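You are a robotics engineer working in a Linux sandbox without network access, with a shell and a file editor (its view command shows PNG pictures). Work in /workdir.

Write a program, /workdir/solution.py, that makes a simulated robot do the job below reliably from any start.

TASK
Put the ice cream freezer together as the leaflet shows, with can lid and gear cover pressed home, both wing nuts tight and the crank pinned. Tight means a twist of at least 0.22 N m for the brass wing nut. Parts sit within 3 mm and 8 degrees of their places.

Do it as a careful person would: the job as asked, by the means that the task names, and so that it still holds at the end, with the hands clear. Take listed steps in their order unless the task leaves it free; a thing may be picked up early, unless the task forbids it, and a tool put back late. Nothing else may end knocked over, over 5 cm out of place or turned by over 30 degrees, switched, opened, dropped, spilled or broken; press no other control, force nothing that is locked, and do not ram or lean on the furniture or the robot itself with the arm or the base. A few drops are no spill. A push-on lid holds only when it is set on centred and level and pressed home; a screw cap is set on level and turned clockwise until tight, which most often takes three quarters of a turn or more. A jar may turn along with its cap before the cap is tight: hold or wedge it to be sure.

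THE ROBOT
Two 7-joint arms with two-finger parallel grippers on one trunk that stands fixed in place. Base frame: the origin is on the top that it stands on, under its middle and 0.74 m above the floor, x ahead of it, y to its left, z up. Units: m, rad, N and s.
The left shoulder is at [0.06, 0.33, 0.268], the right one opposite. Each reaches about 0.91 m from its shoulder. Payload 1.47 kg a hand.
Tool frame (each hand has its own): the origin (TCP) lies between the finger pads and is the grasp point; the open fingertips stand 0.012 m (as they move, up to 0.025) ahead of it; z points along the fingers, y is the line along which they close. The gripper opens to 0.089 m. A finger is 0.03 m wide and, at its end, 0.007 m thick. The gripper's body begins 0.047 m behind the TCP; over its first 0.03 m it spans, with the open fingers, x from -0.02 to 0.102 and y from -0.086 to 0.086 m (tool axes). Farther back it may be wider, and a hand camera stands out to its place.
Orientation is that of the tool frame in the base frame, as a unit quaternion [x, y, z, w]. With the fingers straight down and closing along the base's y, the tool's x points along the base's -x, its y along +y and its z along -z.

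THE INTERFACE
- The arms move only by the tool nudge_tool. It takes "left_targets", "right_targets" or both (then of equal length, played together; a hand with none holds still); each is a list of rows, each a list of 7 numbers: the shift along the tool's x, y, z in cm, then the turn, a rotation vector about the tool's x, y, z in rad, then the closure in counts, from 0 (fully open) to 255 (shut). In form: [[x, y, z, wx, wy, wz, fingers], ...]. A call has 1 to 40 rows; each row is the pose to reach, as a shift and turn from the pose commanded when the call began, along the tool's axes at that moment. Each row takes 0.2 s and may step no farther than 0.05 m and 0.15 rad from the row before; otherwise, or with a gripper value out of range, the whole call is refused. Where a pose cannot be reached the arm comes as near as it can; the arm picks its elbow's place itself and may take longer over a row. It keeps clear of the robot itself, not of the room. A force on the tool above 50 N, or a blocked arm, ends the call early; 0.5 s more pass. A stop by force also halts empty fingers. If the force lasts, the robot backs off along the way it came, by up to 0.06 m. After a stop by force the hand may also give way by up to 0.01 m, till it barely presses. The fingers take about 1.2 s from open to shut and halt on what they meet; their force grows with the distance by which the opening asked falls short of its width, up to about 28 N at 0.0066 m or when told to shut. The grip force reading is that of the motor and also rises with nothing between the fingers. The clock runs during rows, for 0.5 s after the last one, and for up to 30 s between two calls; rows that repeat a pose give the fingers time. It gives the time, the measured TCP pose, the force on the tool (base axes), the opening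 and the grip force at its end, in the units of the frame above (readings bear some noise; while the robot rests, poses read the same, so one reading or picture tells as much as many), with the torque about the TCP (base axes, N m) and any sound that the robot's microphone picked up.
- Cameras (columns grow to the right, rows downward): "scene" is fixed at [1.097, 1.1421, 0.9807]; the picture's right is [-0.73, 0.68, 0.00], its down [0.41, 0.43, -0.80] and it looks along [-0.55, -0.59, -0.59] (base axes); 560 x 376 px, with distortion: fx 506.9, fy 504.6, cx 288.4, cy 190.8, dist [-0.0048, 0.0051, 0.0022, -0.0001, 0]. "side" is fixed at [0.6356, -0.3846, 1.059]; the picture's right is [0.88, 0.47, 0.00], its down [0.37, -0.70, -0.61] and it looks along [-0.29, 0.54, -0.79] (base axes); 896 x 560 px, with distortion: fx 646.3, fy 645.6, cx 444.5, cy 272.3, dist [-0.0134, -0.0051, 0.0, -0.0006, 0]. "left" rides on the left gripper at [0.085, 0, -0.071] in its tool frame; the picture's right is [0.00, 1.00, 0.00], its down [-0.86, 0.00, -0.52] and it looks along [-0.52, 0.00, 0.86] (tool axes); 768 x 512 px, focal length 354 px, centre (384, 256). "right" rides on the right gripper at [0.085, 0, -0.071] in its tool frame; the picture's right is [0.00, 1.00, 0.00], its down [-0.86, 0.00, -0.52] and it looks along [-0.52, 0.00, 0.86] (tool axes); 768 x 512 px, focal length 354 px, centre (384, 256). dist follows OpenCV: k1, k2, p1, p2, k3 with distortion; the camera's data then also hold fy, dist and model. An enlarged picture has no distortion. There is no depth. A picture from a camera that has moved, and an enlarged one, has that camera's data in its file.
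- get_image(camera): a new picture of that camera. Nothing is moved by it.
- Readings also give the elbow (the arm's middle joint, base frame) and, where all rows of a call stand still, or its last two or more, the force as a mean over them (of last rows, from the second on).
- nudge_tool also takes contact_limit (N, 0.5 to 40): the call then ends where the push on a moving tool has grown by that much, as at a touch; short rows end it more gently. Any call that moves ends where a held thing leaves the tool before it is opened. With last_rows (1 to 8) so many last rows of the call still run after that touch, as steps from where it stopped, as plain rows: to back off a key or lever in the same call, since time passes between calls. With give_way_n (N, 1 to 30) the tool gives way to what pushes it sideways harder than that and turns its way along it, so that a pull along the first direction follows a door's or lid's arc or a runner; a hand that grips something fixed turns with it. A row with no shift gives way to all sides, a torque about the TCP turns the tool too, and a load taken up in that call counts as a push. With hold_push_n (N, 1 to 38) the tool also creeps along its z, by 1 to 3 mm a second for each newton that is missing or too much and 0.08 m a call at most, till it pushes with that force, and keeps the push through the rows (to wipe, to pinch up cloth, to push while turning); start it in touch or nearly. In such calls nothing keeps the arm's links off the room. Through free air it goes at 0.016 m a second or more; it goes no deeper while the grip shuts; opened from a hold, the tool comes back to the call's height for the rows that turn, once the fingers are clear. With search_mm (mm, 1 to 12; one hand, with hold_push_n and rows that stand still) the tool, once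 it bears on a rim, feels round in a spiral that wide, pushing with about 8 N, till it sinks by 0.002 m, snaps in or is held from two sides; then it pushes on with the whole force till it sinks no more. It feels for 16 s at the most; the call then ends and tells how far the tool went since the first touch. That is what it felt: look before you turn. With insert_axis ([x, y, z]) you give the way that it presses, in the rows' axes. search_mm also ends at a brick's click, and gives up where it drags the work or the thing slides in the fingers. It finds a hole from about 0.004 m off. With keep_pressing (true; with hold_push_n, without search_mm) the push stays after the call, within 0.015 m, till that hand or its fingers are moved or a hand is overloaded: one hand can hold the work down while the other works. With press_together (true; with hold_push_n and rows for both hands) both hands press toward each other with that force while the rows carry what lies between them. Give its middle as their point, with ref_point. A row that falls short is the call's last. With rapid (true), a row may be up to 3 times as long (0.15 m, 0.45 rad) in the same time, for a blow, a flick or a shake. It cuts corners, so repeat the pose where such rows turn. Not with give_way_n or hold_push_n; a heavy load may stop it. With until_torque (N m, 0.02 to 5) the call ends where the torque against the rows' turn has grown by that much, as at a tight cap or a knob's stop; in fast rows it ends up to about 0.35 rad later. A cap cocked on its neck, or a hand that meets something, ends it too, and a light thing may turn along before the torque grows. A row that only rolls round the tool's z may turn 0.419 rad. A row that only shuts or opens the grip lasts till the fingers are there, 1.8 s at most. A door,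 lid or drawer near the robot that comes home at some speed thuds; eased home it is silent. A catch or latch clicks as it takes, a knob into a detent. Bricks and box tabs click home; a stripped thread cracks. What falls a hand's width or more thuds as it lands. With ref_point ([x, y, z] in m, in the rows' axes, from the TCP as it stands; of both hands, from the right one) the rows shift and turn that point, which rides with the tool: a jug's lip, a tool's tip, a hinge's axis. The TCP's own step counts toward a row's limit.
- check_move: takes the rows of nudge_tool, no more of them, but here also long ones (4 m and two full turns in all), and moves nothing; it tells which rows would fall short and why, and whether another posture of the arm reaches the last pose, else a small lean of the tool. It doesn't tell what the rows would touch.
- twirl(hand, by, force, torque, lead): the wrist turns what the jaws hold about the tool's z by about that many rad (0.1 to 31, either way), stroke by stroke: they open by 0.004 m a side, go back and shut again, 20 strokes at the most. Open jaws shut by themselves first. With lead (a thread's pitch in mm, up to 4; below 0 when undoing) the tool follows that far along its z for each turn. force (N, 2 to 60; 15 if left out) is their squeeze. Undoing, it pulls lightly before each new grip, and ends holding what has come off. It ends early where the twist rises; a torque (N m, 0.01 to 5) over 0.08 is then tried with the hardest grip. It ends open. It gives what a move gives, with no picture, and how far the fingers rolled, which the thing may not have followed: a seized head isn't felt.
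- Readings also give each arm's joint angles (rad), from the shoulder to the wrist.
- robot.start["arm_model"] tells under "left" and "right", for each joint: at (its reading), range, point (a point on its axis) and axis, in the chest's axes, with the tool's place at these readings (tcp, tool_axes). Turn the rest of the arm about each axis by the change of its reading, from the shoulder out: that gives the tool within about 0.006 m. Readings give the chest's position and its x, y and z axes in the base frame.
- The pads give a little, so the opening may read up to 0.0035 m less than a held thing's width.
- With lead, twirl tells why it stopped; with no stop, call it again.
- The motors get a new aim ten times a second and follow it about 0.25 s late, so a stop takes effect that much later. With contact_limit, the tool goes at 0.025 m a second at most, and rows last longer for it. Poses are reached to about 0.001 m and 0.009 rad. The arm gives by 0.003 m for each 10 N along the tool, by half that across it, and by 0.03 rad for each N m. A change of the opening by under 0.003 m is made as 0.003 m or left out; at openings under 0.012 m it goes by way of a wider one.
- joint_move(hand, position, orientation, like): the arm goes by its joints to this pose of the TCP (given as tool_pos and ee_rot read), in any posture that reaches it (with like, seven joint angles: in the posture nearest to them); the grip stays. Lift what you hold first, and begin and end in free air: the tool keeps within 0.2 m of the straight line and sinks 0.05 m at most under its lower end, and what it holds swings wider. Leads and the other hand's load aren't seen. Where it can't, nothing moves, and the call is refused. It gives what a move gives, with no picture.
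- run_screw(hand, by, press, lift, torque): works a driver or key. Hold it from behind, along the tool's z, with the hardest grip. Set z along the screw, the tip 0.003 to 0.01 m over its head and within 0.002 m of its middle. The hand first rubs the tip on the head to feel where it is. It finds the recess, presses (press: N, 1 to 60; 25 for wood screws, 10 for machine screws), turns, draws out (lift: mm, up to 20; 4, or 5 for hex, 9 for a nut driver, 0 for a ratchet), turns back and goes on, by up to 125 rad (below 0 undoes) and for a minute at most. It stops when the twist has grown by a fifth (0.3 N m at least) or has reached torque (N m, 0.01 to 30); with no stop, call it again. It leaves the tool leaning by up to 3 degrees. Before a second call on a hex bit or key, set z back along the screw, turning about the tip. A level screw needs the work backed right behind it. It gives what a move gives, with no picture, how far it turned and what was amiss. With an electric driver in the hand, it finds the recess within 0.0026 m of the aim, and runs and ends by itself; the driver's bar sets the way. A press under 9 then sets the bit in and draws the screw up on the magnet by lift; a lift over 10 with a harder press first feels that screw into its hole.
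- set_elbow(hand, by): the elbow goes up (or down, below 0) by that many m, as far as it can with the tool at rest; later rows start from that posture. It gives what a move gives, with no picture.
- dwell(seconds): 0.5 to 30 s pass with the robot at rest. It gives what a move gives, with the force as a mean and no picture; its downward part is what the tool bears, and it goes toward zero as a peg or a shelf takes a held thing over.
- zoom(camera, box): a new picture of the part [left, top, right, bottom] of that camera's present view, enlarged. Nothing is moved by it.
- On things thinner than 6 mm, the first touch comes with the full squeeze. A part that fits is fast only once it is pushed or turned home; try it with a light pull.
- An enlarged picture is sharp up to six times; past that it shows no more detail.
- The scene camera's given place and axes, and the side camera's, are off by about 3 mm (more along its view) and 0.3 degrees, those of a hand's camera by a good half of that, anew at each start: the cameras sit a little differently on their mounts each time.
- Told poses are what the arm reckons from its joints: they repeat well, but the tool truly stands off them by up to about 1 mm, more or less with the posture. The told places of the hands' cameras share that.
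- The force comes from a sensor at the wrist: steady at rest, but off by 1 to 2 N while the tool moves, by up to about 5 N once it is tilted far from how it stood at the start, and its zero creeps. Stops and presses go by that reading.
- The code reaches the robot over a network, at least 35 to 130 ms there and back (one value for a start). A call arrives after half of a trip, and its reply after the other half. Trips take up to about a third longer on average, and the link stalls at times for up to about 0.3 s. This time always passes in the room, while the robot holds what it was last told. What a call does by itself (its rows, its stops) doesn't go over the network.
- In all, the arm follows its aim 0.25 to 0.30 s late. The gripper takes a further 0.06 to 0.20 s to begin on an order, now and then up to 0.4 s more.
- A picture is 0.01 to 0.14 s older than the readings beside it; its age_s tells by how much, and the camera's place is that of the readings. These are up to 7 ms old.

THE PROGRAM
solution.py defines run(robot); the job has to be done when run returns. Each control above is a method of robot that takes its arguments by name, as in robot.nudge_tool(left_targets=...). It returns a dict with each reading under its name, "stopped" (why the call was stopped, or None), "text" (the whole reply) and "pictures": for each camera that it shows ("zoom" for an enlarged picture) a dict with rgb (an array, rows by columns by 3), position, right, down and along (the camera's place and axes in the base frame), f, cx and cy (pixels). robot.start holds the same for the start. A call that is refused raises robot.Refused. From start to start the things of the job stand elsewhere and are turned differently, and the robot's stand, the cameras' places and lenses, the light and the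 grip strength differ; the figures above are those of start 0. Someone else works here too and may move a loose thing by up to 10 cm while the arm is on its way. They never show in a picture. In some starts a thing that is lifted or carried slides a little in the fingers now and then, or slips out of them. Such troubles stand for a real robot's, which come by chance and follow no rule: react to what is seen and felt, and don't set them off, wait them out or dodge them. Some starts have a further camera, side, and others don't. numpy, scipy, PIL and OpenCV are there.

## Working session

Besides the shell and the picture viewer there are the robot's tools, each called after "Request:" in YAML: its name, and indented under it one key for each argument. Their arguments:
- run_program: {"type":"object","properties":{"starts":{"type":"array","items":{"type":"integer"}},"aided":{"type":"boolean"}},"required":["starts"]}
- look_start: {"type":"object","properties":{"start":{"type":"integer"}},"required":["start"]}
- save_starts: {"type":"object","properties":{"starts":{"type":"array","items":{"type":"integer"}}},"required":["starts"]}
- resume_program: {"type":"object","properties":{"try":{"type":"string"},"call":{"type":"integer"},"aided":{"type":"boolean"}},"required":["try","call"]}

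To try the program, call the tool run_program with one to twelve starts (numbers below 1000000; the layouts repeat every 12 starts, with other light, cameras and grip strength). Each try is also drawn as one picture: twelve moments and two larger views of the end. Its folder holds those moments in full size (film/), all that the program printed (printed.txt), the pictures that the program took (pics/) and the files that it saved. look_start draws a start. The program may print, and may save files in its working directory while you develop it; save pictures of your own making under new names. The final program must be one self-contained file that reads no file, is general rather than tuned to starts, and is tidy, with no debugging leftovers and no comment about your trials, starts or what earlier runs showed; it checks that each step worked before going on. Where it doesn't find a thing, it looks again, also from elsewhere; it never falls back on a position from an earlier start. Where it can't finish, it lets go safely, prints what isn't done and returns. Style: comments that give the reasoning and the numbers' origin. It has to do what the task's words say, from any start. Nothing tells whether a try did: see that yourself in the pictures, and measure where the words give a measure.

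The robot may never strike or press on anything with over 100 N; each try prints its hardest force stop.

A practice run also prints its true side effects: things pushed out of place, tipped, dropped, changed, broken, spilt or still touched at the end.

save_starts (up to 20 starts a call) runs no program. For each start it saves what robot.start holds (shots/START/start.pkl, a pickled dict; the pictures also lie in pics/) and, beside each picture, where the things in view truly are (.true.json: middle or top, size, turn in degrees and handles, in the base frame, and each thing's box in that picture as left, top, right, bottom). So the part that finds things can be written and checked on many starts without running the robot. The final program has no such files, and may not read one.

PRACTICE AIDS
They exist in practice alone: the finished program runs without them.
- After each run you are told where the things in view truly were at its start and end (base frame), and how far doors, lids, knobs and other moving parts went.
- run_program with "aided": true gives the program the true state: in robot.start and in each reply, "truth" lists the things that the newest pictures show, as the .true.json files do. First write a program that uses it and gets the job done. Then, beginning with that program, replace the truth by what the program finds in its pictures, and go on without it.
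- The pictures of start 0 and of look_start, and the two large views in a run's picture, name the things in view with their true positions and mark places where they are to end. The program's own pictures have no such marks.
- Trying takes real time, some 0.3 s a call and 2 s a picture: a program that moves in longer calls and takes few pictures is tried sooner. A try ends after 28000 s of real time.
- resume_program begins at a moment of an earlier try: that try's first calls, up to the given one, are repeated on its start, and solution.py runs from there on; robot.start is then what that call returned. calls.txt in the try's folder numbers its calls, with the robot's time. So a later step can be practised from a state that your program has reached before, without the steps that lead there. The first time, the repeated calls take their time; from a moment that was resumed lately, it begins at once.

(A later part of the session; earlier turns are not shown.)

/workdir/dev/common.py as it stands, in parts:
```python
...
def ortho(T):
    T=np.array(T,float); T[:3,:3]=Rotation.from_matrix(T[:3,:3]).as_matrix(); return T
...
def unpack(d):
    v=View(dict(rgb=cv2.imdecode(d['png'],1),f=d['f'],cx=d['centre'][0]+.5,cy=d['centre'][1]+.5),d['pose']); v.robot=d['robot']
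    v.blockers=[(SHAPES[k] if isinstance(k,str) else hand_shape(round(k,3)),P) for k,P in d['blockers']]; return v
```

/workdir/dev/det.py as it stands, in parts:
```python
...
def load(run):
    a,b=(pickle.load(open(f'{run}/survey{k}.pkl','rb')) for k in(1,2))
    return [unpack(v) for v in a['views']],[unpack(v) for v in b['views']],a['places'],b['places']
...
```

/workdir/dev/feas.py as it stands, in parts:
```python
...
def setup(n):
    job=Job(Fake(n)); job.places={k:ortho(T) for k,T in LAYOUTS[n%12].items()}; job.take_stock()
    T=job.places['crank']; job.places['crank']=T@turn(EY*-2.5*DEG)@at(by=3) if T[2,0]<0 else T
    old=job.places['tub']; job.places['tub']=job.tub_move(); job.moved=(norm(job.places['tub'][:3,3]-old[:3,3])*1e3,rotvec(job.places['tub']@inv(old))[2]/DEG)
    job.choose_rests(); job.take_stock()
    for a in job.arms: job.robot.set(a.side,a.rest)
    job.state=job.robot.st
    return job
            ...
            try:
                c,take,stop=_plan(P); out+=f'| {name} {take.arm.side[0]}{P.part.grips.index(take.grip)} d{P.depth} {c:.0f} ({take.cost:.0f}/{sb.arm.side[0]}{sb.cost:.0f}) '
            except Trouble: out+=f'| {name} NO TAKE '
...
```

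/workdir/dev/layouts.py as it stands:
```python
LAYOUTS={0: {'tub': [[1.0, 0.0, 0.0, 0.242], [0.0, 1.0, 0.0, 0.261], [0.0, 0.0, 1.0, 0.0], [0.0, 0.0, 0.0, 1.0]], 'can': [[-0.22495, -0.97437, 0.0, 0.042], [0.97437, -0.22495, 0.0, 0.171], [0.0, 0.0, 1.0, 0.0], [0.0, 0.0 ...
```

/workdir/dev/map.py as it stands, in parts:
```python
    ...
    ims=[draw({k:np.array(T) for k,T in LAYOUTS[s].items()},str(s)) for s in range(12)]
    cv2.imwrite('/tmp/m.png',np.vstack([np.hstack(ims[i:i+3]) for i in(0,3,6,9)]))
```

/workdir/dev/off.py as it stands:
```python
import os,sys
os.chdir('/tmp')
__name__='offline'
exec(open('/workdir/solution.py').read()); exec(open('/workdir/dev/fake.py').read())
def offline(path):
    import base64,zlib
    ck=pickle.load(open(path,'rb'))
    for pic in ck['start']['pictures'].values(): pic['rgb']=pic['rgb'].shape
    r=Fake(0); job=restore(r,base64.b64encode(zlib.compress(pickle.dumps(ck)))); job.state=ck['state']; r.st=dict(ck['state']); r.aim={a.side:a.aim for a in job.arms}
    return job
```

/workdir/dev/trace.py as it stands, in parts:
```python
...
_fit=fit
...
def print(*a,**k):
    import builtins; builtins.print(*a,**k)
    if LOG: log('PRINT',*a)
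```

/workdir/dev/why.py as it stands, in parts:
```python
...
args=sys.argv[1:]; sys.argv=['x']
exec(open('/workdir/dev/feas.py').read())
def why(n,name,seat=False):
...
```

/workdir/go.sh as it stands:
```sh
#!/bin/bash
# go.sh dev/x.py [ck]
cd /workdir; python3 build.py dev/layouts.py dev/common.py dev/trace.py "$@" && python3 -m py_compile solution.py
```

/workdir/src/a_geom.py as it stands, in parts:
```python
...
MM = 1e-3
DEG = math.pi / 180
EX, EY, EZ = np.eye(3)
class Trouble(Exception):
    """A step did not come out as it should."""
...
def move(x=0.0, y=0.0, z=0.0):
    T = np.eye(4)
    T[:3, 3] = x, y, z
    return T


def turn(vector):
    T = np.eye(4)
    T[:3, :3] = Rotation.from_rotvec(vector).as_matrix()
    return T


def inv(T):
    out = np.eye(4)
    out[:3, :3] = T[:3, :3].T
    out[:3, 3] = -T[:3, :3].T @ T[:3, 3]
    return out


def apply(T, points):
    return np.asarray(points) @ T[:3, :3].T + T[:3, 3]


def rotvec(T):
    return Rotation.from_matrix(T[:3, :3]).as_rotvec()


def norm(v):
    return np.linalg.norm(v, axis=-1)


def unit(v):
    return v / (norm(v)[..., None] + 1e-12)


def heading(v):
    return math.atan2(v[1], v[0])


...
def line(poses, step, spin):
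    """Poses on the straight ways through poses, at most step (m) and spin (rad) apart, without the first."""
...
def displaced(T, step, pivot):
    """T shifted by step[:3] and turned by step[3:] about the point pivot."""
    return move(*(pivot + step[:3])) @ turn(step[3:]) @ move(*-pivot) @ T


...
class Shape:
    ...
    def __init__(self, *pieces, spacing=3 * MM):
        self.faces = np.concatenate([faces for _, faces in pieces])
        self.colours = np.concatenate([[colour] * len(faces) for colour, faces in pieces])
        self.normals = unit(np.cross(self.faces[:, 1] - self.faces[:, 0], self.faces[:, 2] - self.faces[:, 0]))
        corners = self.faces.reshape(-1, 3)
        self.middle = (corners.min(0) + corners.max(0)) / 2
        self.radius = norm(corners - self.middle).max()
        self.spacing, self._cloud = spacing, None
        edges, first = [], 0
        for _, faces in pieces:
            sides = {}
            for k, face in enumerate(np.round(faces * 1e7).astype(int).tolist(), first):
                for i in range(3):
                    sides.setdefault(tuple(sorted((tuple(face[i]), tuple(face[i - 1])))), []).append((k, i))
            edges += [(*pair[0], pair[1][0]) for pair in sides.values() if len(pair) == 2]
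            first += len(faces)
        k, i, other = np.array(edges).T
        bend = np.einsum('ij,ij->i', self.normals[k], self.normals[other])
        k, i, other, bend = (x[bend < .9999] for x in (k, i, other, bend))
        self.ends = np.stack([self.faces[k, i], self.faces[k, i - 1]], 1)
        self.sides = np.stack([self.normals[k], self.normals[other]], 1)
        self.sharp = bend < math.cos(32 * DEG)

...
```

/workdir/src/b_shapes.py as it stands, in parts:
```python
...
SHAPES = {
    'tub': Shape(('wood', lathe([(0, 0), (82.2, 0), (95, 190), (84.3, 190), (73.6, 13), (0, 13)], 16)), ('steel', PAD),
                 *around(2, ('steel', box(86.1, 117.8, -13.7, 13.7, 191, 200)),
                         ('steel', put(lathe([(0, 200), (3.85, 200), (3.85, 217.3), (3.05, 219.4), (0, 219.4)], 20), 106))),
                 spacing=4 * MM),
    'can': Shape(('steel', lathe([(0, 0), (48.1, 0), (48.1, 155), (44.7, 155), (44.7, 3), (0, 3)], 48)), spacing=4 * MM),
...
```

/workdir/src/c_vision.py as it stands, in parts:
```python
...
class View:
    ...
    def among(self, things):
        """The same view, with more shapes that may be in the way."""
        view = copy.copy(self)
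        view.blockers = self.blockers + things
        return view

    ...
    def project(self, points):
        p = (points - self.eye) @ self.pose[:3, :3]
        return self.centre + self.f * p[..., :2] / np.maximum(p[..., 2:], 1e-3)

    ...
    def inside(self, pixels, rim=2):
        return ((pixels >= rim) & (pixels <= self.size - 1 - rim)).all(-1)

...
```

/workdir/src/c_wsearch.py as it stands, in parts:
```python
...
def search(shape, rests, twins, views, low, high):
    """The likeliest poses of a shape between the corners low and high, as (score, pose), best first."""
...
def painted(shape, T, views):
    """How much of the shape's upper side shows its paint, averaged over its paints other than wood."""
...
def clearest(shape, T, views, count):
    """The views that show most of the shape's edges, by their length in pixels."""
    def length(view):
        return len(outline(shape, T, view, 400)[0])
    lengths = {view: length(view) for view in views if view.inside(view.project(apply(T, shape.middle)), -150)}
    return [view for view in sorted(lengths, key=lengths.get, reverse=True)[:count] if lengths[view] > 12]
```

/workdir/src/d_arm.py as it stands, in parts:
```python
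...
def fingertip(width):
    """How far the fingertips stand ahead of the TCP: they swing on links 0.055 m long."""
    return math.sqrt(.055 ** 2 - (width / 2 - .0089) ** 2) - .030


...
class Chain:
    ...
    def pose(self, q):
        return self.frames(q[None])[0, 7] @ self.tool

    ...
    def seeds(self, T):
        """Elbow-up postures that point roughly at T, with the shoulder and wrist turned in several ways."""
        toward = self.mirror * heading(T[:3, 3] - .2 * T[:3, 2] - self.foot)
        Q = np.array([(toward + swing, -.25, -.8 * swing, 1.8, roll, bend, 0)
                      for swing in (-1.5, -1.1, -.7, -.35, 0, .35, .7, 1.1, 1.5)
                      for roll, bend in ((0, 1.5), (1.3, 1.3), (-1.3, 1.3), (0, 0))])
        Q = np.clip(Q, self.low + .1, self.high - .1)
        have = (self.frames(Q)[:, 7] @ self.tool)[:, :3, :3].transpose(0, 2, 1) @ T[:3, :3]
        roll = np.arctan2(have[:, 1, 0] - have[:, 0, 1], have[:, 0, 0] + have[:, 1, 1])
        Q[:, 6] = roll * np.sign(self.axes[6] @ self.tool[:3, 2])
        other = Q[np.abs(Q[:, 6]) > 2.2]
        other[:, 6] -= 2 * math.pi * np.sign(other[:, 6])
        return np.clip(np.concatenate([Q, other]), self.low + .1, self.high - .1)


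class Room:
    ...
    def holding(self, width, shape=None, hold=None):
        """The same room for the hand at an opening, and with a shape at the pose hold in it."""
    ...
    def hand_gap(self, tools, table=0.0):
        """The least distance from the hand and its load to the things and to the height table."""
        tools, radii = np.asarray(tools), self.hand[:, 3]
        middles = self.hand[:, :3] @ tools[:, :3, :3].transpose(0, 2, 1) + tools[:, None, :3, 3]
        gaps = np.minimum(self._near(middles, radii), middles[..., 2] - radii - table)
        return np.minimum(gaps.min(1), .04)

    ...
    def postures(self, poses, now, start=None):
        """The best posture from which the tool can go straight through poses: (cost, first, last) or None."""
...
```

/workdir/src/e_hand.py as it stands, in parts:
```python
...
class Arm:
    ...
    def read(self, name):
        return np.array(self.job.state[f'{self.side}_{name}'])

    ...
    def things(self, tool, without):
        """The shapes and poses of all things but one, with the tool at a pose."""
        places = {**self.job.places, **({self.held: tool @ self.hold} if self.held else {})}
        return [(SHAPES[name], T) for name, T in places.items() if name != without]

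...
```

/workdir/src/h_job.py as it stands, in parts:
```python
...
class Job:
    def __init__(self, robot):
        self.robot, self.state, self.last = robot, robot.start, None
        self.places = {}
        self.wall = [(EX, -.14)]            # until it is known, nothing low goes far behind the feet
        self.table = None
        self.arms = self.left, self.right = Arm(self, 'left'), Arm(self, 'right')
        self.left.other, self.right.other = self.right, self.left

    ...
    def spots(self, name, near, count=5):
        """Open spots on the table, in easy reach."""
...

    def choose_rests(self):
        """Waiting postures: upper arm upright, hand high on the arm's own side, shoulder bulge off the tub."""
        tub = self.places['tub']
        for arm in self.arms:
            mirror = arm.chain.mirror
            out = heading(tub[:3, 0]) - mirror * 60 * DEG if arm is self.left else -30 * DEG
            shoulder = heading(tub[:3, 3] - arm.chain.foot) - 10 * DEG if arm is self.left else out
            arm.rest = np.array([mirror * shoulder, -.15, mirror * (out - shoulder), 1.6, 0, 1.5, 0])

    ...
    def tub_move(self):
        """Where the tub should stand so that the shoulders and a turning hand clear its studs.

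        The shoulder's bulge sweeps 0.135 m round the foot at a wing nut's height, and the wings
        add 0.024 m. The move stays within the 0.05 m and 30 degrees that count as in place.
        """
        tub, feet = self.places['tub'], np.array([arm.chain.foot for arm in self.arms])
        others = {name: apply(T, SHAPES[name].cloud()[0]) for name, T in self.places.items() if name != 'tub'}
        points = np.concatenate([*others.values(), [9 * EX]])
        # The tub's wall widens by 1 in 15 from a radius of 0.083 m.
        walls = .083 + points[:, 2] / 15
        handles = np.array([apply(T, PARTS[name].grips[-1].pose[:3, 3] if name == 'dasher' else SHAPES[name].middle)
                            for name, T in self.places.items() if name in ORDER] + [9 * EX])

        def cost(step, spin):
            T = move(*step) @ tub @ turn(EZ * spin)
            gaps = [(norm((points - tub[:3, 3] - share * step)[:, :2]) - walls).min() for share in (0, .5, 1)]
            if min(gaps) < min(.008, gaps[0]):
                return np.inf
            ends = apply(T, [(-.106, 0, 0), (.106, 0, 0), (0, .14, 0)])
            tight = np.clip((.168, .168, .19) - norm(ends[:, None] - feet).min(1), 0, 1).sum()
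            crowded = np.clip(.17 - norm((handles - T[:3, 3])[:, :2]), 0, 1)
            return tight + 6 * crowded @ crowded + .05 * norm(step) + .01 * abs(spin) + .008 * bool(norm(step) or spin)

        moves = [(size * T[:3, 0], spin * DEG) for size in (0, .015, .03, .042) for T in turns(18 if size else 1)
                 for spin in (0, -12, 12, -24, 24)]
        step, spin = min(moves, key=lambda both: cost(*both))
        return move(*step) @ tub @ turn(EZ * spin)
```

```bash
cd /workdir; cat > src/f_parts.py <<'E'


# ---------------------------------------------------------------------------
# How each part rests, how it may be held and where it belongs
# ---------------------------------------------------------------------------

def pointing(yaw, lean=0.0):
    """Fingers down, the camera on the side that yaw points to; lean swings the hand to that side."""
    return turn(EZ * yaw) @ turn(EY * lean) @ turn(EX * math.pi)


def at(x=0, y=0, z=0, about=EZ, by=0):
    """A pose from mm and degrees."""
    return move(x * MM, y * MM, z * MM) @ turn(about * by * DEG)


def turns(count):
    return [at(by=360 * k / count) for k in range(count)]


def lowest(name, T):
    """The height of a thing's lowest point at the pose T."""
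    return apply(T, SHAPES[name].corners)[:, 2].min()


def resting(name, *poses):
    """The poses, each lowered onto the table."""
    return [move(z=-lowest(name, T)) @ T for T in poses]


def tipped(name, *angles):
    """Rests of a round part with its axis so many degrees off upright and its x side up."""
    return resting(name, *(at(about=EY, by=-angle) for angle in angles))


@dataclass(eq=False)
class Grip:
    pose: np.ndarray                # of the tool, in the part's frame
    width: float                    # of the part between the fingers
    spare: float                    # how much wider they open to take it
    final: bool                     # whether it can be fitted like this
    cost: float


def grips(point, yaw, leans, width, reach=0, shift=0, spare=16, final=False, cost=0.0):
    """Grips on point (a pose) from above, leaning toward yaw, with the camera on either side.

    The fingertips pass the point by reach, and their middle line passes it shift to the side (mm).
    """
    slide = move(shift * MM, 0, reach * MM - fingertip(width * MM))
    return [Grip(point @ pointing(yaw * DEG, lean * DEG) @ slide @ roll, width * MM, spare * MM, final, cost)
            for lean in leans for roll in turns(2)]


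def cornered(point, yaw, leans, width, depth, **more):
    """Leaning grips on something low: the lowest corner of the 30 mm wide pads lies depth under the point."""
    return [grip for lean in leans for grip in grips(point, yaw, [lean], width, depth * math.cos(lean * DEG),
                                                     depth * math.sin(lean * DEG) - 15 * np.sign(lean), **more)]


def hub(floor, width):
    """Grips on an upright round part, down to floor: straight to fit it, leaning to fetch it from a tight spot."""
    return (grips(at(z=floor), 0, [0], width, final=True)[:1]
            + cornered(at(z=floor + 7), 0, [25, 50], width, 7, cost=.5))


@dataclass
class Part:
    rests: list                     # poses in which it lies still on the table
    twins: list                     # turns that leave it as it is
    grips: list
    base: str = None                # the thing that it is fitted to
    seats: list = None              # where it may end, in the frame of that thing
    way_in: np.ndarray = None       # from its seat back to where it is clear of the others
    entry: float = None             # how far before its seat it has to be in line
    marks: list = None              # groups of points on the base to aim by, one picture each
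    threaded: bool = False          # whether it has to find the dasher's shaft first
    slack: float = .002             # how far short of its seat a light push may leave it
    rights: float = 0.0             # from what tilt (degrees) it safely falls back on its foot


def anyhow(x, y, z):
    """A seat in which the part may be turned any way."""
    return [at(x, y, z) @ T for T in turns(12)]


def circle(x, y, z, radius):
    return np.array([(at(x, y, z) @ T @ at(radius))[:3, 3] for T in turns(8)])


def stud(x):
    return np.r_[circle(x, 0, 220, 6), circle(x, 0, 211, 12)]


def nut(x):
    """It is turned by its hub, and stood up by its wing tips. It lies level or with one wing on the table."""
    sides = [at(about=EX, by=90) @ at(by=tilt) for tilt in (0, -17, 17)]
    hands = grips(at(z=2.5), 0, [0], 18, final=True)[:1] + cornered(at(z=8), 0, [30], 18, 5.5, cost=.5)
    for side in sides:
        hands += grips(at(z=17) @ inv(side), -90, [0], 47.5, 7.5, 6, spare=12)
        hands += cornered(at(z=15.5) @ inv(side), -90, [70, 62], 47.5, 7.5, spare=12)
        hands += cornered(at(z=17) @ inv(side), -90, [25, -25, -60], 47.5, 7.5, spare=12, cost=.5)
    return Part(UPRIGHT + resting('nut', *sides), turns(2), hands, 'tub', anyhow(x, 0, 209.7), .03 * EZ, .0097,
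                [stud(x)], slack=.012, rights=28)


TIGHT = .31             # N m: the 0.22 that are asked for, and what the reading may be off by
WINGS_CLEAR = .056      # the opening at which the fingers pass round a nut's wings
UPRIGHT = [at()]
ROUND = turns(12)
HANDLE = at(0, 48, -80, EX, -90)
STUDS, CAN_RIM, HOUSING = [stud(-106), stud(106)], [circle(0, 0, 156, 48)], [circle(0, 0, 33, 30)]
SHAFT_END = circle(0, 0, 206, 6)
SQUARE = [np.r_[circle(0, 127, 27, 9), circle(0, 112, 33, 9)]]
PARTS = {
    'tub': Part(UPRIGHT, [at()], [grip for yaw in (45, 67.5, 112.5, 135, 225, 247.5, 270, 292.5, 315)
                                  for grip in grips(at(by=yaw - 90) @ at(0, 87, 170, EX, -4), 0, [0], 10.5, spare=24)]),
    # The can is wider than the jaws open, so it is taken by its wall, or lying by a chord over its axis.
    'can': Part(tipped('can', 0, 90), ROUND, grips(at(0, 45.3, 132), 0, [0], 5.5, spare=20, final=True)
                + grips(at(0, 45.3, 140), 0, [-20, 20], 5.5, 8, spare=20, cost=1)
                + grips(at(z=72), 0, [90], 87.4, -20, spare=1.4, cost=3),
                'tub', anyhow(0, 0, 24), .205 * EZ, .18, STUDS),
    # The dasher is fitted by its shaft, and shifted on the table by two of its blades.
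    'dasher': Part(resting('dasher', at(about=EY, by=90) @ at(by=45)), turns(4),
                   grips(at(z=184), 45, [22, 32, 55, 68], 8.5, 12, spare=20, final=True)
                   + grips(at(z=85), 45, [65, 90, 115], 63.2, -12),
                   'can', anyhow(0, 0, 4), .21 * EZ, .151, CAN_RIM),
    'lid': Part(UPRIGHT, ROUND, hub(14, 28), 'can', anyhow(0, 0, 146), .09 * EZ, .064, CAN_RIM, True, .005),
    # The frame weighs 4 N, with its middle 23 mm toward the tube. It would swing in a grip on the round housing.
    'frame': Part(UPRIGHT, [at()], grips(at(0, 46, 12.5), 90, [0], 21.6, spare=8, final=True)
                  + grips(at(0, 46, 17.5), 90, [20], 21.6, spare=8, final=True, cost=2)
                  + [grip for x in (-47, 47) for grip in grips(at(x, 0, 1.5), 0, [0], 25.8, spare=12, final=True, cost=3)],
                  'tub', [at(z=200)], .06 * EZ, .034, STUDS, True),
    'nut 1': nut(-106),
    'nut 2': nut(106),
    # Only the thin first 11 mm of the fingers fit into the housing beside the gear's hub.
    # Gear and cover lie on rim and hub when they have fallen over, and are then taken across the rim.
    'gear': Part(tipped('gear', 0, 122), ROUND, hub(17.5, 20)[:1] + hub(8.5, 20)[1:] + grips(at(z=3), 0, [85, 105, 123], 45.2, 5),
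                 'frame', anyhow(0, 0, 10), .05 * EZ, .024, HOUSING, True, rights=50),
    'cover': Part(tipped('cover', 0, 138), ROUND, hub(19.5, 16.5) + grips(at(z=10), 0, [95, 115, 135], 60.2, 5),
                  'frame', anyhow(0, 0, 26), .03 * EZ, .006, HOUSING, slack=.003, rights=50),
    # The crank is stood up by its handle, so that its hub can then be taken by the sides. It is shifted by its arm.
    'crank': Part(resting('crank', at(about=EX, by=84.8), *(at(about=EY, by=87.5 * side) @ at(by=3 * side) for side in (1, -1))),
                  [at()], grips(at(), 90, [65], 23.7, 1, -3, final=True) + grips(at(), 90, [45], 23.7, -1, -4, final=True, cost=.5)
                  + [grip for yaw in (0, 180) for lean, reach, shift in ((45, 4, 6), (65, 4, 2), (90, 9, 0))
                     for grip in grips(HANDLE, yaw, [lean], 23, reach, shift)]
                  + [grip for side in (90, -90) for grip in cornered(at(0, 2.4, -42, EY, side), 0, [0, -30, 30], 6.6, 8)],
                  'frame', [at(0, 109.5, 20.3)], .052 * EY, .0355, SQUARE),
    # The fingertips have to stay above the crank's hub, 6 mm over the shaft. A pin that has
    # fallen over is hard to stand up again, so it is then fitted in the grip that takes it up.
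    'pin': Part(tipped('pin', 0, 86), ROUND, grips(at(z=30.5), 0, [0], 12.2, final=True)[:1]
                + cornered(at(z=35), 0, [22, 45], 12.2, 6, final=True, cost=1)
                + cornered(at(0, 0, 35, EY, 90), 180, [60, 48], 12.2, 4.8, final=True, cost=2)
                + cornered(at(0, 0, 31, EY, 90), 180, [0, -30], 12.2, 4.8),
                'frame', anyhow(0, 126.6, 4.2), .04 * EZ, .0221, SQUARE),
}
ORDER = [name for name in PARTS if name != 'tub']
PARTS['leaflet'], PARTS['block'] = Part(UPRIGHT, [at()], []), Part(UPRIGHT, turns(4), [])

# The order of the search, large things first so that they can be masked, and the least score
# of each: some two thirds of what it scores in plain view, and more than other things reach.
LEAST = {'tub': 1, 'can': 1.4, 'leaflet': 1, 'frame': 1.1, 'lid': 1.3, 'dasher': .85, 'crank': 1.1,
         'cover': 1.2, 'gear': 1.15, 'nut 1': .65, 'nut 2': .65, 'pin': .8, 'block': 1.45}
E
python3 - <<'E'
import re
p='/workdir/src/a_geom.py'; s=open(p).read()
s=s.replace("""        corners = self.faces.reshape(-1, 3)
        self.middle = (corners.min(0) + corners.max(0)) / 2
        self.radius = norm(corners - self.middle).max()
""","""        self.corners = self.faces.reshape(-1, 3)
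        self.middle = (self.corners.min(0) + self.corners.max(0)) / 2
        self.radius = norm(self.corners - self.middle).max()
""")
open(p,'w').write(s)
p='/workdir/src/d_arm.py'; s=open(p).read()
s=s.replace("""        Q = np.array([(toward + swing, -.25, -.8 * swing, 1.8, roll, bend, 0)
                      for swing in (-1.5, -1.1, -.7, -.35, 0, .35, .7, 1.1, 1.5)
                      for roll, bend in ((0, 1.5), (1.3, 1.3), (-1.3, 1.3), (0, 0))])
""","""        Q = np.array([(toward + swing, lean, -twist * swing, 1.8, roll, bend, 0)
                      for swing in (-1.5, -1.1, -.7, -.35, 0, .35, .7, 1.1, 1.5)
                      for lean, twist, roll, bend in ((-.25, .8, 0, 1.5), (.5, 1.3, 0, 1.5), (-.25, .8, 1.3, 1.3),
                                                      (-.25, .8, -1.3, 1.3), (-.25, .8, 0, 0))])
""")
open(p,'w').write(s)
E
cat > src/g_plan.py <<'E'


# ---------------------------------------------------------------------------
# Planning: which hand takes a part how, and where it changes its grip
# ---------------------------------------------------------------------------

BACK = .07          # from this far behind a grip the camera has it in the middle of its picture

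# One arm's visit to a pose of the part: from posture, the tool goes straight to tool.
Visit = namedtuple('Visit', 'cost arm grip posture tool')


def best(visits):
    return min(filter(None, visits), key=lambda visit: visit.cost, default=None)


class Planner:
    """Plans the moves of one part among the things as they stand now."""

    def __init__(self, job, name):
        self.job, self.name = job, name
        self.part, self.shape = PARTS[name], SHAPES[name]
        self.rooms = {arm: arm.room([name], parked=True) for arm in job.arms}
        self.known = {}

    def _visit(self, arm, grip, tool, spare, way_in, picking, least=.0005, stroke=0.0):
        """The empty hand comes or goes along its own z, the full one along way_in, at least least off all things."""
        room = self.rooms[arm]
        empty = [tool @ move(z=-BACK), tool]
        full = [tool, move(*way_in) @ tool]
        turning = [tool @ turn(EZ * stroke * share) for share in (0, .5, 1)] if stroke else [tool]
        shut = room.holding(grip.width)
        if shut.hand_gap([tool], -.001)[0] < 0:
            return None
        # The table's height is known better than any thing's place, hence 0.012 m to its credit.
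        wide = room.holding(grip.width + spare)
        gap = min(wide.hand_gap(line(empty, .012, 1) + line(turning, 1, .3), -.012).min(),
                  shut.hand_gap(line(full, .012, 1), -.012).min())
        if gap < least:
            return None
        poses = empty + full[1:] if picking else full[::-1] + turning[1:] + [turning[-1] @ move(z=-.05)]
        found = wide.postures(poses, arm.joints)
        if found is None:
            return None
        # What has gone wrong before is tried again only for want of anything else.
        failures = sum(arm is other and norm(rotvec(inv(tool) @ T)) < .3 and norm(tool[:3, 3] - T[:3, 3]) < .03
                       for other, T in self.job.failures)
        return Visit(found[0] + grip.cost + 3 * max(1 - gap / .012, 0) ** 2 + 4 * failures, arm, grip, found[1], tool)

    def take(self, arm, grip, T):
        way_out = self.job.way_out(self.name, T)
        return best(self._visit(arm, grip, T @ twin @ grip.pose, grip.spare, way_out, True) for twin in self.part.twins)

    def _eased(self, T, grip):
        """The tool's pose for letting go of the part at T. With a flat hand, one that rights itself is left tilted."""
        tool = T @ grip.pose
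        lean = math.acos(np.clip(-tool[2, 2], -1, 1))
        if T[2, 2] < .99 or lean < 55 * DEG:
            return tool
        away = unit(tool[:3, 2] * (1, 1, 0))
        corners = apply(T, self.shape.corners)
        foot = ((corners[corners[:, 2] < .001] - T[:3, 3]) @ away).max()
        tilt = min(self.part.rights * DEG, lean - 40 * DEG)
        return displaced(tool, np.r_[0, 0, 0, tilt * np.cross(EZ, away)], T[:3, 3] + foot * away)

    def lay(self, arm, grip, T):
        """Setting the part down on the table at T."""
        room = self.rooms[arm].holding(grip.width, self.shape, inv(grip.pose))
        tools = [self._eased(T @ twin, grip) for twin in self.part.twins[::6 if self.part.twins is ROUND else 1]]
        return best(self._visit(arm, grip, tool, grip.spare, .04 * EZ, False, least=.008)
                    for tool in tools if room.hand_gap([tool], -1)[0] > .008)

    def seat(self, arm, grip):
        """Fitting the part."""
        base = self.job.places[self.part.base]
        stroke = math.pi if self.name.startswith('nut') else 0.0
        return best(self._visit(arm, grip, base @ T @ grip.pose, .003, base[:3, :3] @ self.part.way_in, False, stroke=stroke)
                    for T in self.part.seats)

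    def _once(self, method, *arguments):
        key = method, *(x.tobytes() if isinstance(x, np.ndarray) else x for x in arguments)
        if key not in self.known:
            self.known[key] = method(*arguments)
        return self.known[key]

    def stops(self, T):
        """Poses on the table at which the part may wait for a new grip: where it lies, then on open spots."""
        here = apply(T, self.shape.middle) * (1, 1, 0)
        poses = [yaw @ move(*-apply(rest, self.shape.middle) * (1, 1, 0)) @ rest for yaw in turns(12) for rest in self.part.rests]
        poses.sort(key=lambda pose: norm(rotvec(pose @ inv(T))))
        return [move(*spot) @ pose for spot in [here] + self.job.spots(self.name, here) for pose in poses]

    def hops(self, T, count):
        """The cheapest way found from T to the seat in count hops: (cost, first take, its end), or None."""
        ways = []
        pairs = [(arm, grip) for arm in self.job.arms for grip in self.part.grips if grip.final or count > 1]
        if count == 1:
            for arm, grip in pairs:
                take = self._once(self.seat, arm, grip) and self._once(self.take, arm, grip, T)
                if take:
                    ways.append((take.cost + self._once(self.seat, arm, grip).cost, take, None))
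        else:
            takes = sorted(filter(None, (self._once(self.take, *pair, T) for pair in pairs)), key=lambda take: take.cost)
            for stop in self.waiting if takes else ():
                for take in takes[:8]:
                    end = self._once(self.lay, take.arm, take.grip, stop)
                    rest = end and self._once(self.hops, stop, count - 1)
                    if rest:
                        # The grips that cannot fit the part are the least secure, so their ways should be short.
                        far = norm(end.tool[:3, 3] - take.tool[:3, 3]) + .15 * norm(rotvec(inv(end.tool) @ take.tool))
                        ways.append((take.cost + end.cost + rest[0] + 6 * far, take, stop))
                    if end:
                        break
                if len(ways) >= (8 if count == self.depth else 2):
                    break
        return min(ways, key=lambda way: way[0], default=None)

    def plan(self):
        """The first hop of a good way: how to take the part, and where to set it down (None: its seat)."""
        T = self.job.places[self.name]
        if not any(self._once(self.seat, arm, grip) for arm in self.job.arms for grip in self.part.grips if grip.final):
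            raise Trouble(f'no hand can reach the seat of the {self.name}')
        self.waiting, ways = self.stops(T), []
        for self.depth in (1, 2, 3):
            way = self.hops(T, self.depth)
            ways += [way] if way else []
            if ways and min(way[0] for way in ways) < 5 * self.depth + 6:
                break
        if not ways:
            raise Trouble(f'no hand can take the {self.name} to its place')
        return min(ways, key=lambda way: way[0])
E
python3 - <<'E'
p='/workdir/src/h_job.py'; s=open(p).read()
s=s.replace("""        self.table = None
""","""        self.table = None
        self.failures = []                  # arms with the tool poses at which something went wrong
""")
s=s.replace("""    def choose_rests(self):""","""    def short_of_seat(self, name, T):
        \"\"\"How far a part at T is before its seat along its way in, and how far beside that way.\"\"\"
        part = PARTS[name]
        off = (inv(self.places[part.base]) @ T)[:3, 3] - part.seats[0][:3, 3]
        return off @ unit(part.way_in), norm(np.cross(off, unit(part.way_in)))

    def way_out(self, name, T):
        \"\"\"The shift that frees a part at T: up from the table, or back out of its seat.\"\"\"
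        part = PARTS[name]
        if part.base in self.places:
            short, beside = self.short_of_seat(name, T)
            if beside < .02 and -.01 < short < norm(part.way_in):
                return self.places[part.base][:3, :3] @ (part.way_in - short * unit(part.way_in))
        return .04 * EZ

    def choose_rests(self):""")
s=s.replace("PARTS[name].grips[-1].pose[:3, 3] if name == 'dasher'","PARTS[name].grips[0].pose[:3, 3] if name == 'dasher'")
open(p,'w').write(s)
p='/workdir/dev/feas.py'; s=open(p).read()
s=s.replace("""({take.cost:.0f}/{sb.arm.side[0]}{sb.cost:.0f}) '""","""({take.cost:.0f}/{sb.arm.side[0]}{sb.cost:.0f}) '+('%.0fs '%(time.time()-t) if time.time()-t>8 else '')""")
open(p,'w').write(s)
E
./go.sh; (python3 dev/feas.py 1 6 8 > /tmp/f1.txt &  python3 dev/feas.py 9 11 0 > /tmp/f2.txt; wait); cat /tmp/f1.txt /tmp/f2.txt
```

```text
1: tub 42 24 | can l1 d1 2 (1/l1) | dasher l4 d1 3 (2/l1) 9s | lid l3 d2 8 (2/l1) 14s | frame l0 d1 6 (4/l1) | nut 1 l12 d3 15 (1/l4) 27s | nut 2 l3 d2 10 (1/l3) | gear l0 d1 4 (1/l2) | cover l0 d1 3 (1/l1) | crank l26 d3 17 (2/l3) 26s | pin l0 d1 4 (1/l3) 9s 
6: tub 0 0 | can r1 d1 2 (1/l0) | dasher l11 d2 5 (1/r1) 12s | lid l0 d1 3 (3/l1) | frame l0 d1 2 (1/r1) | nut 1 r12 d3 17 (1/r3) 42s | nut 2 l3 d2 9 (1/r2) | gear l0 d1 3 (1/l2) | cover l0 d1 1 (1/l1) | crank l11 d2 9 (1/l2) | pin l0 d1 4 (1/r2) 
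8: tub 30 12 | can l1 d1 2 (1/l1) | dasher r5 d1 3 (1/l1) | lid l0 d1 5 (3/l2) | frame l0 d1 11 (8/l3) | nut 1 NO SEAT | nut 2 l8 d2 10 (2/l3) | gear l0 d1 4 (1/l3) | cover l0 d1 3 (1/l1) | crank l13 d2 11 (1/l2) | pin l3 d1 5 (2/l3) 
9: tub 0 0 | can r1 d1 2 (1/l0) | dasher r10 d2 5 (1/l1) 12s | lid r0 d1 3 (2/l1) | frame l0 d1 1 (1/l1) | nut 1 l12 d3 12 (1/r4) 21s | nut 2 r3 d2 7 (1/l3) | gear l2 d2 7 (1/l2) | cover l0 d1 1 (1/l1) | crank l13 d2 13 (1/l2) | pin l0 d1 3 (1/l2) 
11: tub 42 12 | can l1 d1 2 (1/l1) | dasher l4 d1 3 (2/l1) | lid l0 d1 2 (1/l1) | frame l0 d1 6 (4/l2) | nut 1 NO TAKE | nut 2 l12 d3 15 (2/l3) 13s | gear l0 d1 5 (2/l2) | cover l0 d1 2 (1/l1) | crank l13 d2 11 (1/l2) | pin l0 d1 5 (1/l3) 
0: tub 42 12 | can l1 d1 4 (3/l1) | dasher l5 d1 3 (1/l1) | lid l0 d1 3 (1/l2) | frame l0 d1 6 (4/l2) | nut 1 l8 d2 12 (3/l5) | nut 2 l3 d2 11 (3/l3) | gear l0 d1 4 (1/l3) | cover l0 d1 3 (1/l1) | crank l13 d2 10 (1/l2) | pin l1 d1 5 (2/l3) 
```

```bash
cd /workdir; python3 dev/why.py 11:nut_1 | head -80 | awk '{print $1,$2,$3,$4,$5,$6,$7}' | head -60 | column -c 200
```

```text
bash: column: command not found
```

```bash
cd /workdir; python3 dev/why.py 11:nut_1 | cut -d'|' -f1 | grep -vE "^[lr] (1[5-9]|[23][0-9]) " | paste - - - - 
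```

```text
== 11 nut 1 [ 68. 148.   9.] tub [305. 249.   0.]	l 0 -52/-48/-57 	l 1 -52/-48/-69 	l 2 -52/-48/-69 
l 3   1/ 14/far 	l 4   1/ 14/far 	l 5 -59/-49/-27 	l 6  -3/-22/-27 
l 7 -41/-31/-37 	l 8   2/-18/-31 	l 9   2/ 14/far 	l 10   2/ 14/far 
l 11   2/ 14/ -1 	l 12   2/ 14/-12 	l 13   2/ 13/-73 	l 14 -36/-26/-73 
r 0 -52/-48/far 	r 1 -52/-48/far 	r 2 -52/-48/far 	r 3   1/ 14/-11 
r 4   1/ 14/-11 	r 5 -59/-49/far 	r 6  -3/-22/far 	r 7 -41/-31/-50 
r 8   2/-18/-50 	r 9   2/ 14/ -6 	r 10   2/ 14/ -6 	r 11   2/ 14/ -1 
r 12   2/ 14/-12 	r 13   2/ 13/-73 	r 14 -36/-26/-78 	
```

```bash
cd /workdir; python3 - <<'E'
p='/workdir/src/h_job.py'; s=open(p).read()
old=s[s.index("        moves = [(size * T[:3, 0]"):]
new='''        moves = [(size * T[:3, 0], spin * DEG) for size in (0, .015, .03, .042) for T in turns(18 if size else 1)
                 for spin in (0, -12, 12, -24, 24)]
        rated = sorted(((cost(step, spin), move(*step) @ tub @ turn(EZ * spin)) for step, spin in moves), key=lambda pair: pair[0])
        return min(rated[:16], key=lambda pair: pair[0] + .004 * self.nut_effort(pair[1]))[1]

    def nut_effort(self, tub):
        """The planner's cost of turning the nut next to an arm's foot, were the tub at that pose."""
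        trial = copy.copy(self)
        trial.places = {name: T for name, T in self.places.items() if name not in ORDER}
        trial.places.update(tub=tub, frame=tub @ PARTS['frame'].seats[0])
        trial.arms = trial.left, trial.right = copy.copy(self.left), copy.copy(self.right)
        for arm, other in zip(trial.arms, trial.arms[::-1]):
            arm.job, arm.other = trial, other
        trial.choose_rests()
        planner = Planner(trial, 'nut 1')
        visit = best(planner.seat(arm, planner.part.grips[0]) for arm in trial.arms)
        return visit.cost if visit else 50
'''
s=s.replace(old,new)
open(p,'w').write(s)
E
./go.sh; cat > /tmp/w.py <<'E'
import sys
sys.argv=['x']
exec(open('/workdir/dev/feas.py').read())
_ne=Job.nut_effort
def ne(self,T):
    c=_ne(self,T); o=self.places['tub']; print('%.0f@%.0f/%.0f:%.1f'%(norm(T[:3,3]-o[:3,3])*1e3,heading(T[:3,3]-o[:3,3])/DEG,rotvec(T@inv(o))[2]/DEG,c),end=' '); return c
Job.nut_effort=ne
for n in (8,0,1,2,3,7):
    t=time.time(); job=setup(n); print('\n',n,job.moved,time.time()-t)
E
python3 /tmp/w.py
```

```text
30@-60/12:3.7 42@-60/0:4.6 42@-60/12:3.6 30@-40/12:3.6 42@-40/0:4.2 42@-40/12:3.5 30@-20/12:3.6 30@-80/12:3.7 42@-20/12:3.5 15@-40/12:3.8 42@-20/0:3.9 30@0/12:3.7 30@-60/0:4.8 15@-20/12:3.7 30@-40/0:4.7 42@40/24:3.5 
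 8 (np.float64(29.999999999999996), np.float64(12.0)) 18.93303680419922
42@-20/12:4.4 42@-40/12:4.0 42@0/24:4.2 42@0/12:4.4 42@20/24:4.6 30@-20/12:4.4 42@-20/24:4.0 30@0/12:4.9 42@-20/0:5.0 42@20/12:5.1 42@-40/0:4.8 30@-40/12:4.3 42@-60/12:4.0 42@0/0:5.9 42@-60/0:4.4 30@0/24:4.1 
 0 (np.float64(42.000000000000014), np.float64(12.0)) 18.030333995819092
42@-20/24:3.7 42@0/24:3.8 42@-40/24:4.1 42@20/24:4.2 42@20/-24:50.0 30@-20/24:4.6 42@40/-24:50.0 30@0/24:4.8 42@0/-24:50.0 42@-20/12:4.6 42@0/12:5.0 42@-40/12:4.8 30@-40/24:4.4 30@20/24:5.5 42@40/24:5.6 42@20/12:5.7 
 1 (np.float64(41.99999999999998), np.float64(24.0)) 14.014164447784424
42@-60/0:3.3 42@-40/0:2.9 42@-20/0:2.9 30@-80/12:2.9 30@-60/12:2.9 30@-40/12:2.9 30@-20/12:2.9 30@0/12:3.0 42@-80/12:2.9 42@0/0:3.0 42@-60/12:2.8 42@-40/12:2.6 42@-20/12:2.7 15@20/24:2.9 42@-20/-12:3.2 30@-40/24:2.4 
 2 (np.float64(41.99999999999998), np.float64(0.0)) 21.110845804214478
42@-40/0:4.4 30@-40/12:4.3 30@-60/12:4.3 30@-20/12:4.3 42@-60/12:4.3 42@-80/12:4.4 42@-20/0:4.3 42@-40/12:4.2 15@0/24:4.3 15@-20/24:4.2 30@-40/24:4.1 42@-60/0:4.7 30@-20/24:4.1 42@-20/12:4.2 42@-40/24:4.0 42@-60/24:4.0 
 3 (np.float64(42.000000000000014), np.float64(0.0)) 20.89700412750244
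42@-80/12:3.5 30@-80/12:3.6 42@-80/0:4.4 30@-60/12:3.5 42@-60/0:4.3 42@-60/12:3.5 30@-40/12:3.6 15@-60/12:3.6 15@-40/12:3.6 30@-60/0:4.4 15@-80/12:3.9 15@-20/12:3.6 30@40/24:3.6 30@-20/12:3.6 42@-40/0:3.8 42@-100/0:4.5 
 7 (np.float64(42.00000000000001), np.float64(12.0)) 20.891164302825928
```

```bash
cd /workdir; cat dev/det.py dev/x2.py dev/x0.py | cut -c1-220 | head -70; ls runs/010_start12 runs/020_start7 | head -70 | tr '\n' ' '
```

```text
import sys
exec(open('/workdir/solution.py').read())
def load(run):
    a,b=(pickle.load(open(f'{run}/survey{k}.pkl','rb')) for k in(1,2))
    return [unpack(v) for v in a['views']],[unpack(v) for v in b['views']],a['places'],b['places']
def err(name,T,U):
    P=SHAPES[name].cloud()[0][::7]
    return cKDTree(apply(U,SHAPES[name].cloud()[0])).query(apply(T,P))[0].mean()*1e3
def run(robot):
    job=Job(robot); s=layout_of(robot.start); log('layout',s)
    for arm in job.arms: log(arm.side,arm.calibrate())
    V=job.fixed_views()+[a.picture() for a in job.arms]
    for point,eye in(((.33,-.1,0),(.4,-.17,.55)),((.15,.1,0),(.24,.05,.55)),((.38,.2,0),(.45,.15,.58))):
        v=job.overlook(job.right,point,eye); V+=[v] if v else []; log('overlook',eye,bool(v))
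    aid(job,s)
    pickle.dump(dict(views=[pack(v) for v in V],places=dict(job.places)),open('survey1.pkl','wb'))
    goal=job.tub_move(); arm=job.right
    if norm((goal-job.places['tub']).ravel())>1e-6:
        P=Planner(job,'tub'); T=job.places['tub']
        def drag(g):
            v=P.take(arm,g,T); e=v and P.take(arm,g,goal)
            return e and v._replace(cost=v.cost+e.cost)
        take=best(map(drag,P.part.grips))
        job.fetch('tub',take)
        arm.glide(goal@inv(arm.hold),step=.004,spin=.03,contact_limit=25)
        job.release(arm,.024); job.locate(arm,'tub')
    job.choose_rests(); job.park(job.right); V=[]
    for point,eye in(((.4,.45,0),(.42,.45,.52)),((.18,.65,0),(.25,.68,.5))):
        v=job.overlook(job.left,point,eye); V+=[v] if v else []; log('overlook',eye,bool(v))
    pickle.dump(dict(views=[pack(v) for v in V],places=dict(job.places)),open('survey2.pkl','wb'))
    job.park(job.left)
import numpy as np, json, pickle, time
from PIL import Image
from scipy.spatial.transform import Rotation as Rot
np.set_printoptions(precision=4,suppress=True,linewidth=160)
def Rz(a): return Rot.from_rotvec([0,0,a]).as_matrix()
def Ry(a): return Rot.from_rotvec([0,a,0]).as_matrix()
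def Rx(a): return Rot.from_rotvec([a,0,0]).as_matrix()
DOWN=np.diag([-1.,1,-1])
CAMP=np.array([.085,0,-.071]); CAMA=np.arctan2(.5175,.8557)
def down(yaw): return Rz(yaw)@DOWN
class B:
    def __init__(s,robot):
        s.r=robot; s.last=robot.start; s.g={h:(0 if s.last[h+'_width']>0.085 else 255) for h in('left','right')}; s.truth=robot.start.get('truth')
    def call(s,n,**k):
        r=getattr(s.r,n)(**k)
        if 'left_tool_pos' in r: s.last=r
        if r.get('truth'): s.truth=r['truth']
        return r
    def pose(s,h): return np.array(s.last[h+'_tool_pos']),Rot.from_quat(s.last[h+'_ee_rot']).as_matrix()
    def rows(s,h,p,R,g,step=.045,rs=.14):
        p0,R0=s.pose(h)
        d=R0.T@(np.asarray(p)-p0); w=Rot.from_matrix(R0.T@R).as_rotvec()
        n=max(1,int(np.ceil(max(np.linalg.norm(d)/step,np.linalg.norm(w)/rs))))
        return [[*(d*100*k/n),*(w*k/n),g] for k in range(1,n+1)]
    def go(s,h,p=None,R=None,g=None,step=.045,rs=.14,v=False,**k):
        p0,R0=s.pose(h)
        if p is None: p=p0
        if R is None: R=R0
        if g is not None: s.g[h]=g
        while True:
            rows=s.rows(h,p,R,s.g[h],step,rs)
            r=s.call('nudge_tool',**{h+'_targets':[[float(x) for x in q] for q in rows[:40]]},**k)
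            if len(rows)<=40 or r['stopped']: break
        p1,R1=s.pose(h)
        e=np.linalg.norm(p1-p); 
        if v or r['stopped'] or e>.003: print('go',h,np.array(p),'->',p1,'rot err',Rot.from_matrix(R1@R.T).as_rotvec(),'stop',r['stopped'],'F',r[h+'_wrist_force'],'T',r[h+'_ft_torque'],'w',r[h+'_width'],r[h+'_grasp_force
        return r
    def extra(s,r):
        return ' / '.join(l for l in r['text'].split('\n') if not l.startswith(('left_','right_','chest','time_s')))
runs/010_start12: calls.txt f001.pkl f001_fingers.jpg f002.pkl f002_fingers.jpg f003.pkl f003_tub.jpg f004.pkl f004_tub.jpg f005.pkl f005_tub.jpg film film.png log.txt pics printed.txt solution.py survey1.pkl survey2.pkl  runs/020_start7: calls.txt ck_aftercan.pkl ck_afterdasher.pkl ck_afterframe.pkl ck_afterlid.pkl ck_nuton.pkl ck_survey.pkl det43_pin.pkl f001.pkl f001_fingers.jpg f002.pkl f002_fingers.jpg f003.pkl f003_tub.jpg f004.pkl f004_tub.jpg f005.pkl f005_tub.jpg f006.pkl f006_can.jpg f007.pkl f007_can.jpg f008.pkl f008_can.jpg f009.pkl f009_can.jpg f010.pkl f010_tub.jpg f011.pkl f011_can.jpg f012.pkl f012_can.jpg f013.pkl f013_can.jpg f014.pkl f014_dasher.jpg f015.pkl f015_dasher.jpg f016.pkl f016_dasher.jpg f017.pkl f017_dasher.jpg f018.pkl f018_can.jpg f019.pkl f019_dasher.jpg f020.pkl f020_dasher.jpg 
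```

```bash
cd /workdir; grep detect runs/020_start7/log.txt | tr '\n' ';'; cat > /tmp/w.py <<'E'
exec(open('/workdir/dev/off.py').read())
d=pickle.load(open('/workdir/runs/020_start7/det43_pin.pkl','rb')); V=[unpack(v) for v in d['views']]
true=ortho(LAYOUTS[7]['pin']); print(true[:3,3])
things=[(SHAPES[o],T) for o,T in d['places'].items()]; views=[v.among(things) for v in V]
for sc,T in search(SHAPES['pin'],PARTS['pin'].rests[:1],ROUND,views,(-.2,-.6),(.9,.9)):
    some=clearest(SHAPES['pin'],T,views,3); U,q=_fit(SHAPES['pin'],T,some,(.003,.003,.001,.01,.01,.08),count=120)
    print(round(sc,2),T[:3,3],U[:3,3],q,painted(SHAPES['pin'],U,some),[views.index(v) for v in some])
ims=[]
for v in views:
    p=v.project(apply(true,SHAPES['pin'].middle))
    if v.inside(p,10):
        im=cv2.getRectSubPix(np.ascontiguousarray(v.rgb[...,::-1]),(80,80),tuple(map(float,p))); im=cv2.resize(im,(240,240),interpolation=cv2.INTER_CUBIC); cv2.putText(im,str(views.index(v)),(5,20),0,.7,(255,255,255)); ims.append(im)
cv2.imwrite('/tmp/m.png',np.hstack(ims))
E
python3 /tmp/w.py
```

```text
  detect tub 13 True [270. 251. 110.] 3.2s;  detect can 13 True [165.  65.  78.] 1.2s;  detect leaflet 13 True [-13. 700. 133.] 2.0s;  detect frame 13 True [267. 453.  17.] 2.1s;  detect lid 13 True [232. -85.  14.] 2.2s;  detect dasher 13 True [378.  33.  32.] 4.2s;  detect crank 13 True [394. 502.  12.] 12.8s;  detect cover 13 True [293. 649.  17.] 2.0s;  detect gear 13 True [166. 642.  13.] 2.0s;  detect nut 1 13 True [422. 263.   9.] 5.1s;  detect nut 2 13 True [441. 210.   9.] 5.1s;  detect pin 13 True [472. 327.  20.] 1.3s;  detect block 13 True [374. 572.  14.] 2.0s;  detect can 15 True [165.  65.  78.] 1.8s;  detect leaflet 15 True [-11. 699. 133.] 1.6s;  detect frame 15 True [268. 452.  16.] 2.1s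;  detect lid 15 True [232. -85.  14.] 2.3s;  detect dasher 15 True [378.  33.  32.] 3.5s;  detect crank 15 True [394. 503.  13.] 12.0s;  detect cover 15 True [295. 647.  17.] 2.5s;  detect gear 15 True [176. 638.  13.] 2.7s;  detect nut 1 15 True [421. 263.   9.] 5.8s;  detect nut 2 15 True [442. 209.   9.] 5.7s;  detect pin 15 False  1.6s;  detect block 15 True [374. 572.  14.] 2.1s;[0.473 0.339 0.   ]
0.77 [0.472 0.338 0.   ] [ 0.472  0.337 -0.   ] [0.216 0.548 0.071] 0.589881956577301 [7, 10, 2]
0.71 [-0.172 -0.421  0.   ] [-0.172 -0.421 -0.   ] [0.389] 0.0 [11]
0.69 [-0.166 -0.368  0.   ] [-0.167 -0.368  0.   ] [0.267] 0.0 [11]
```

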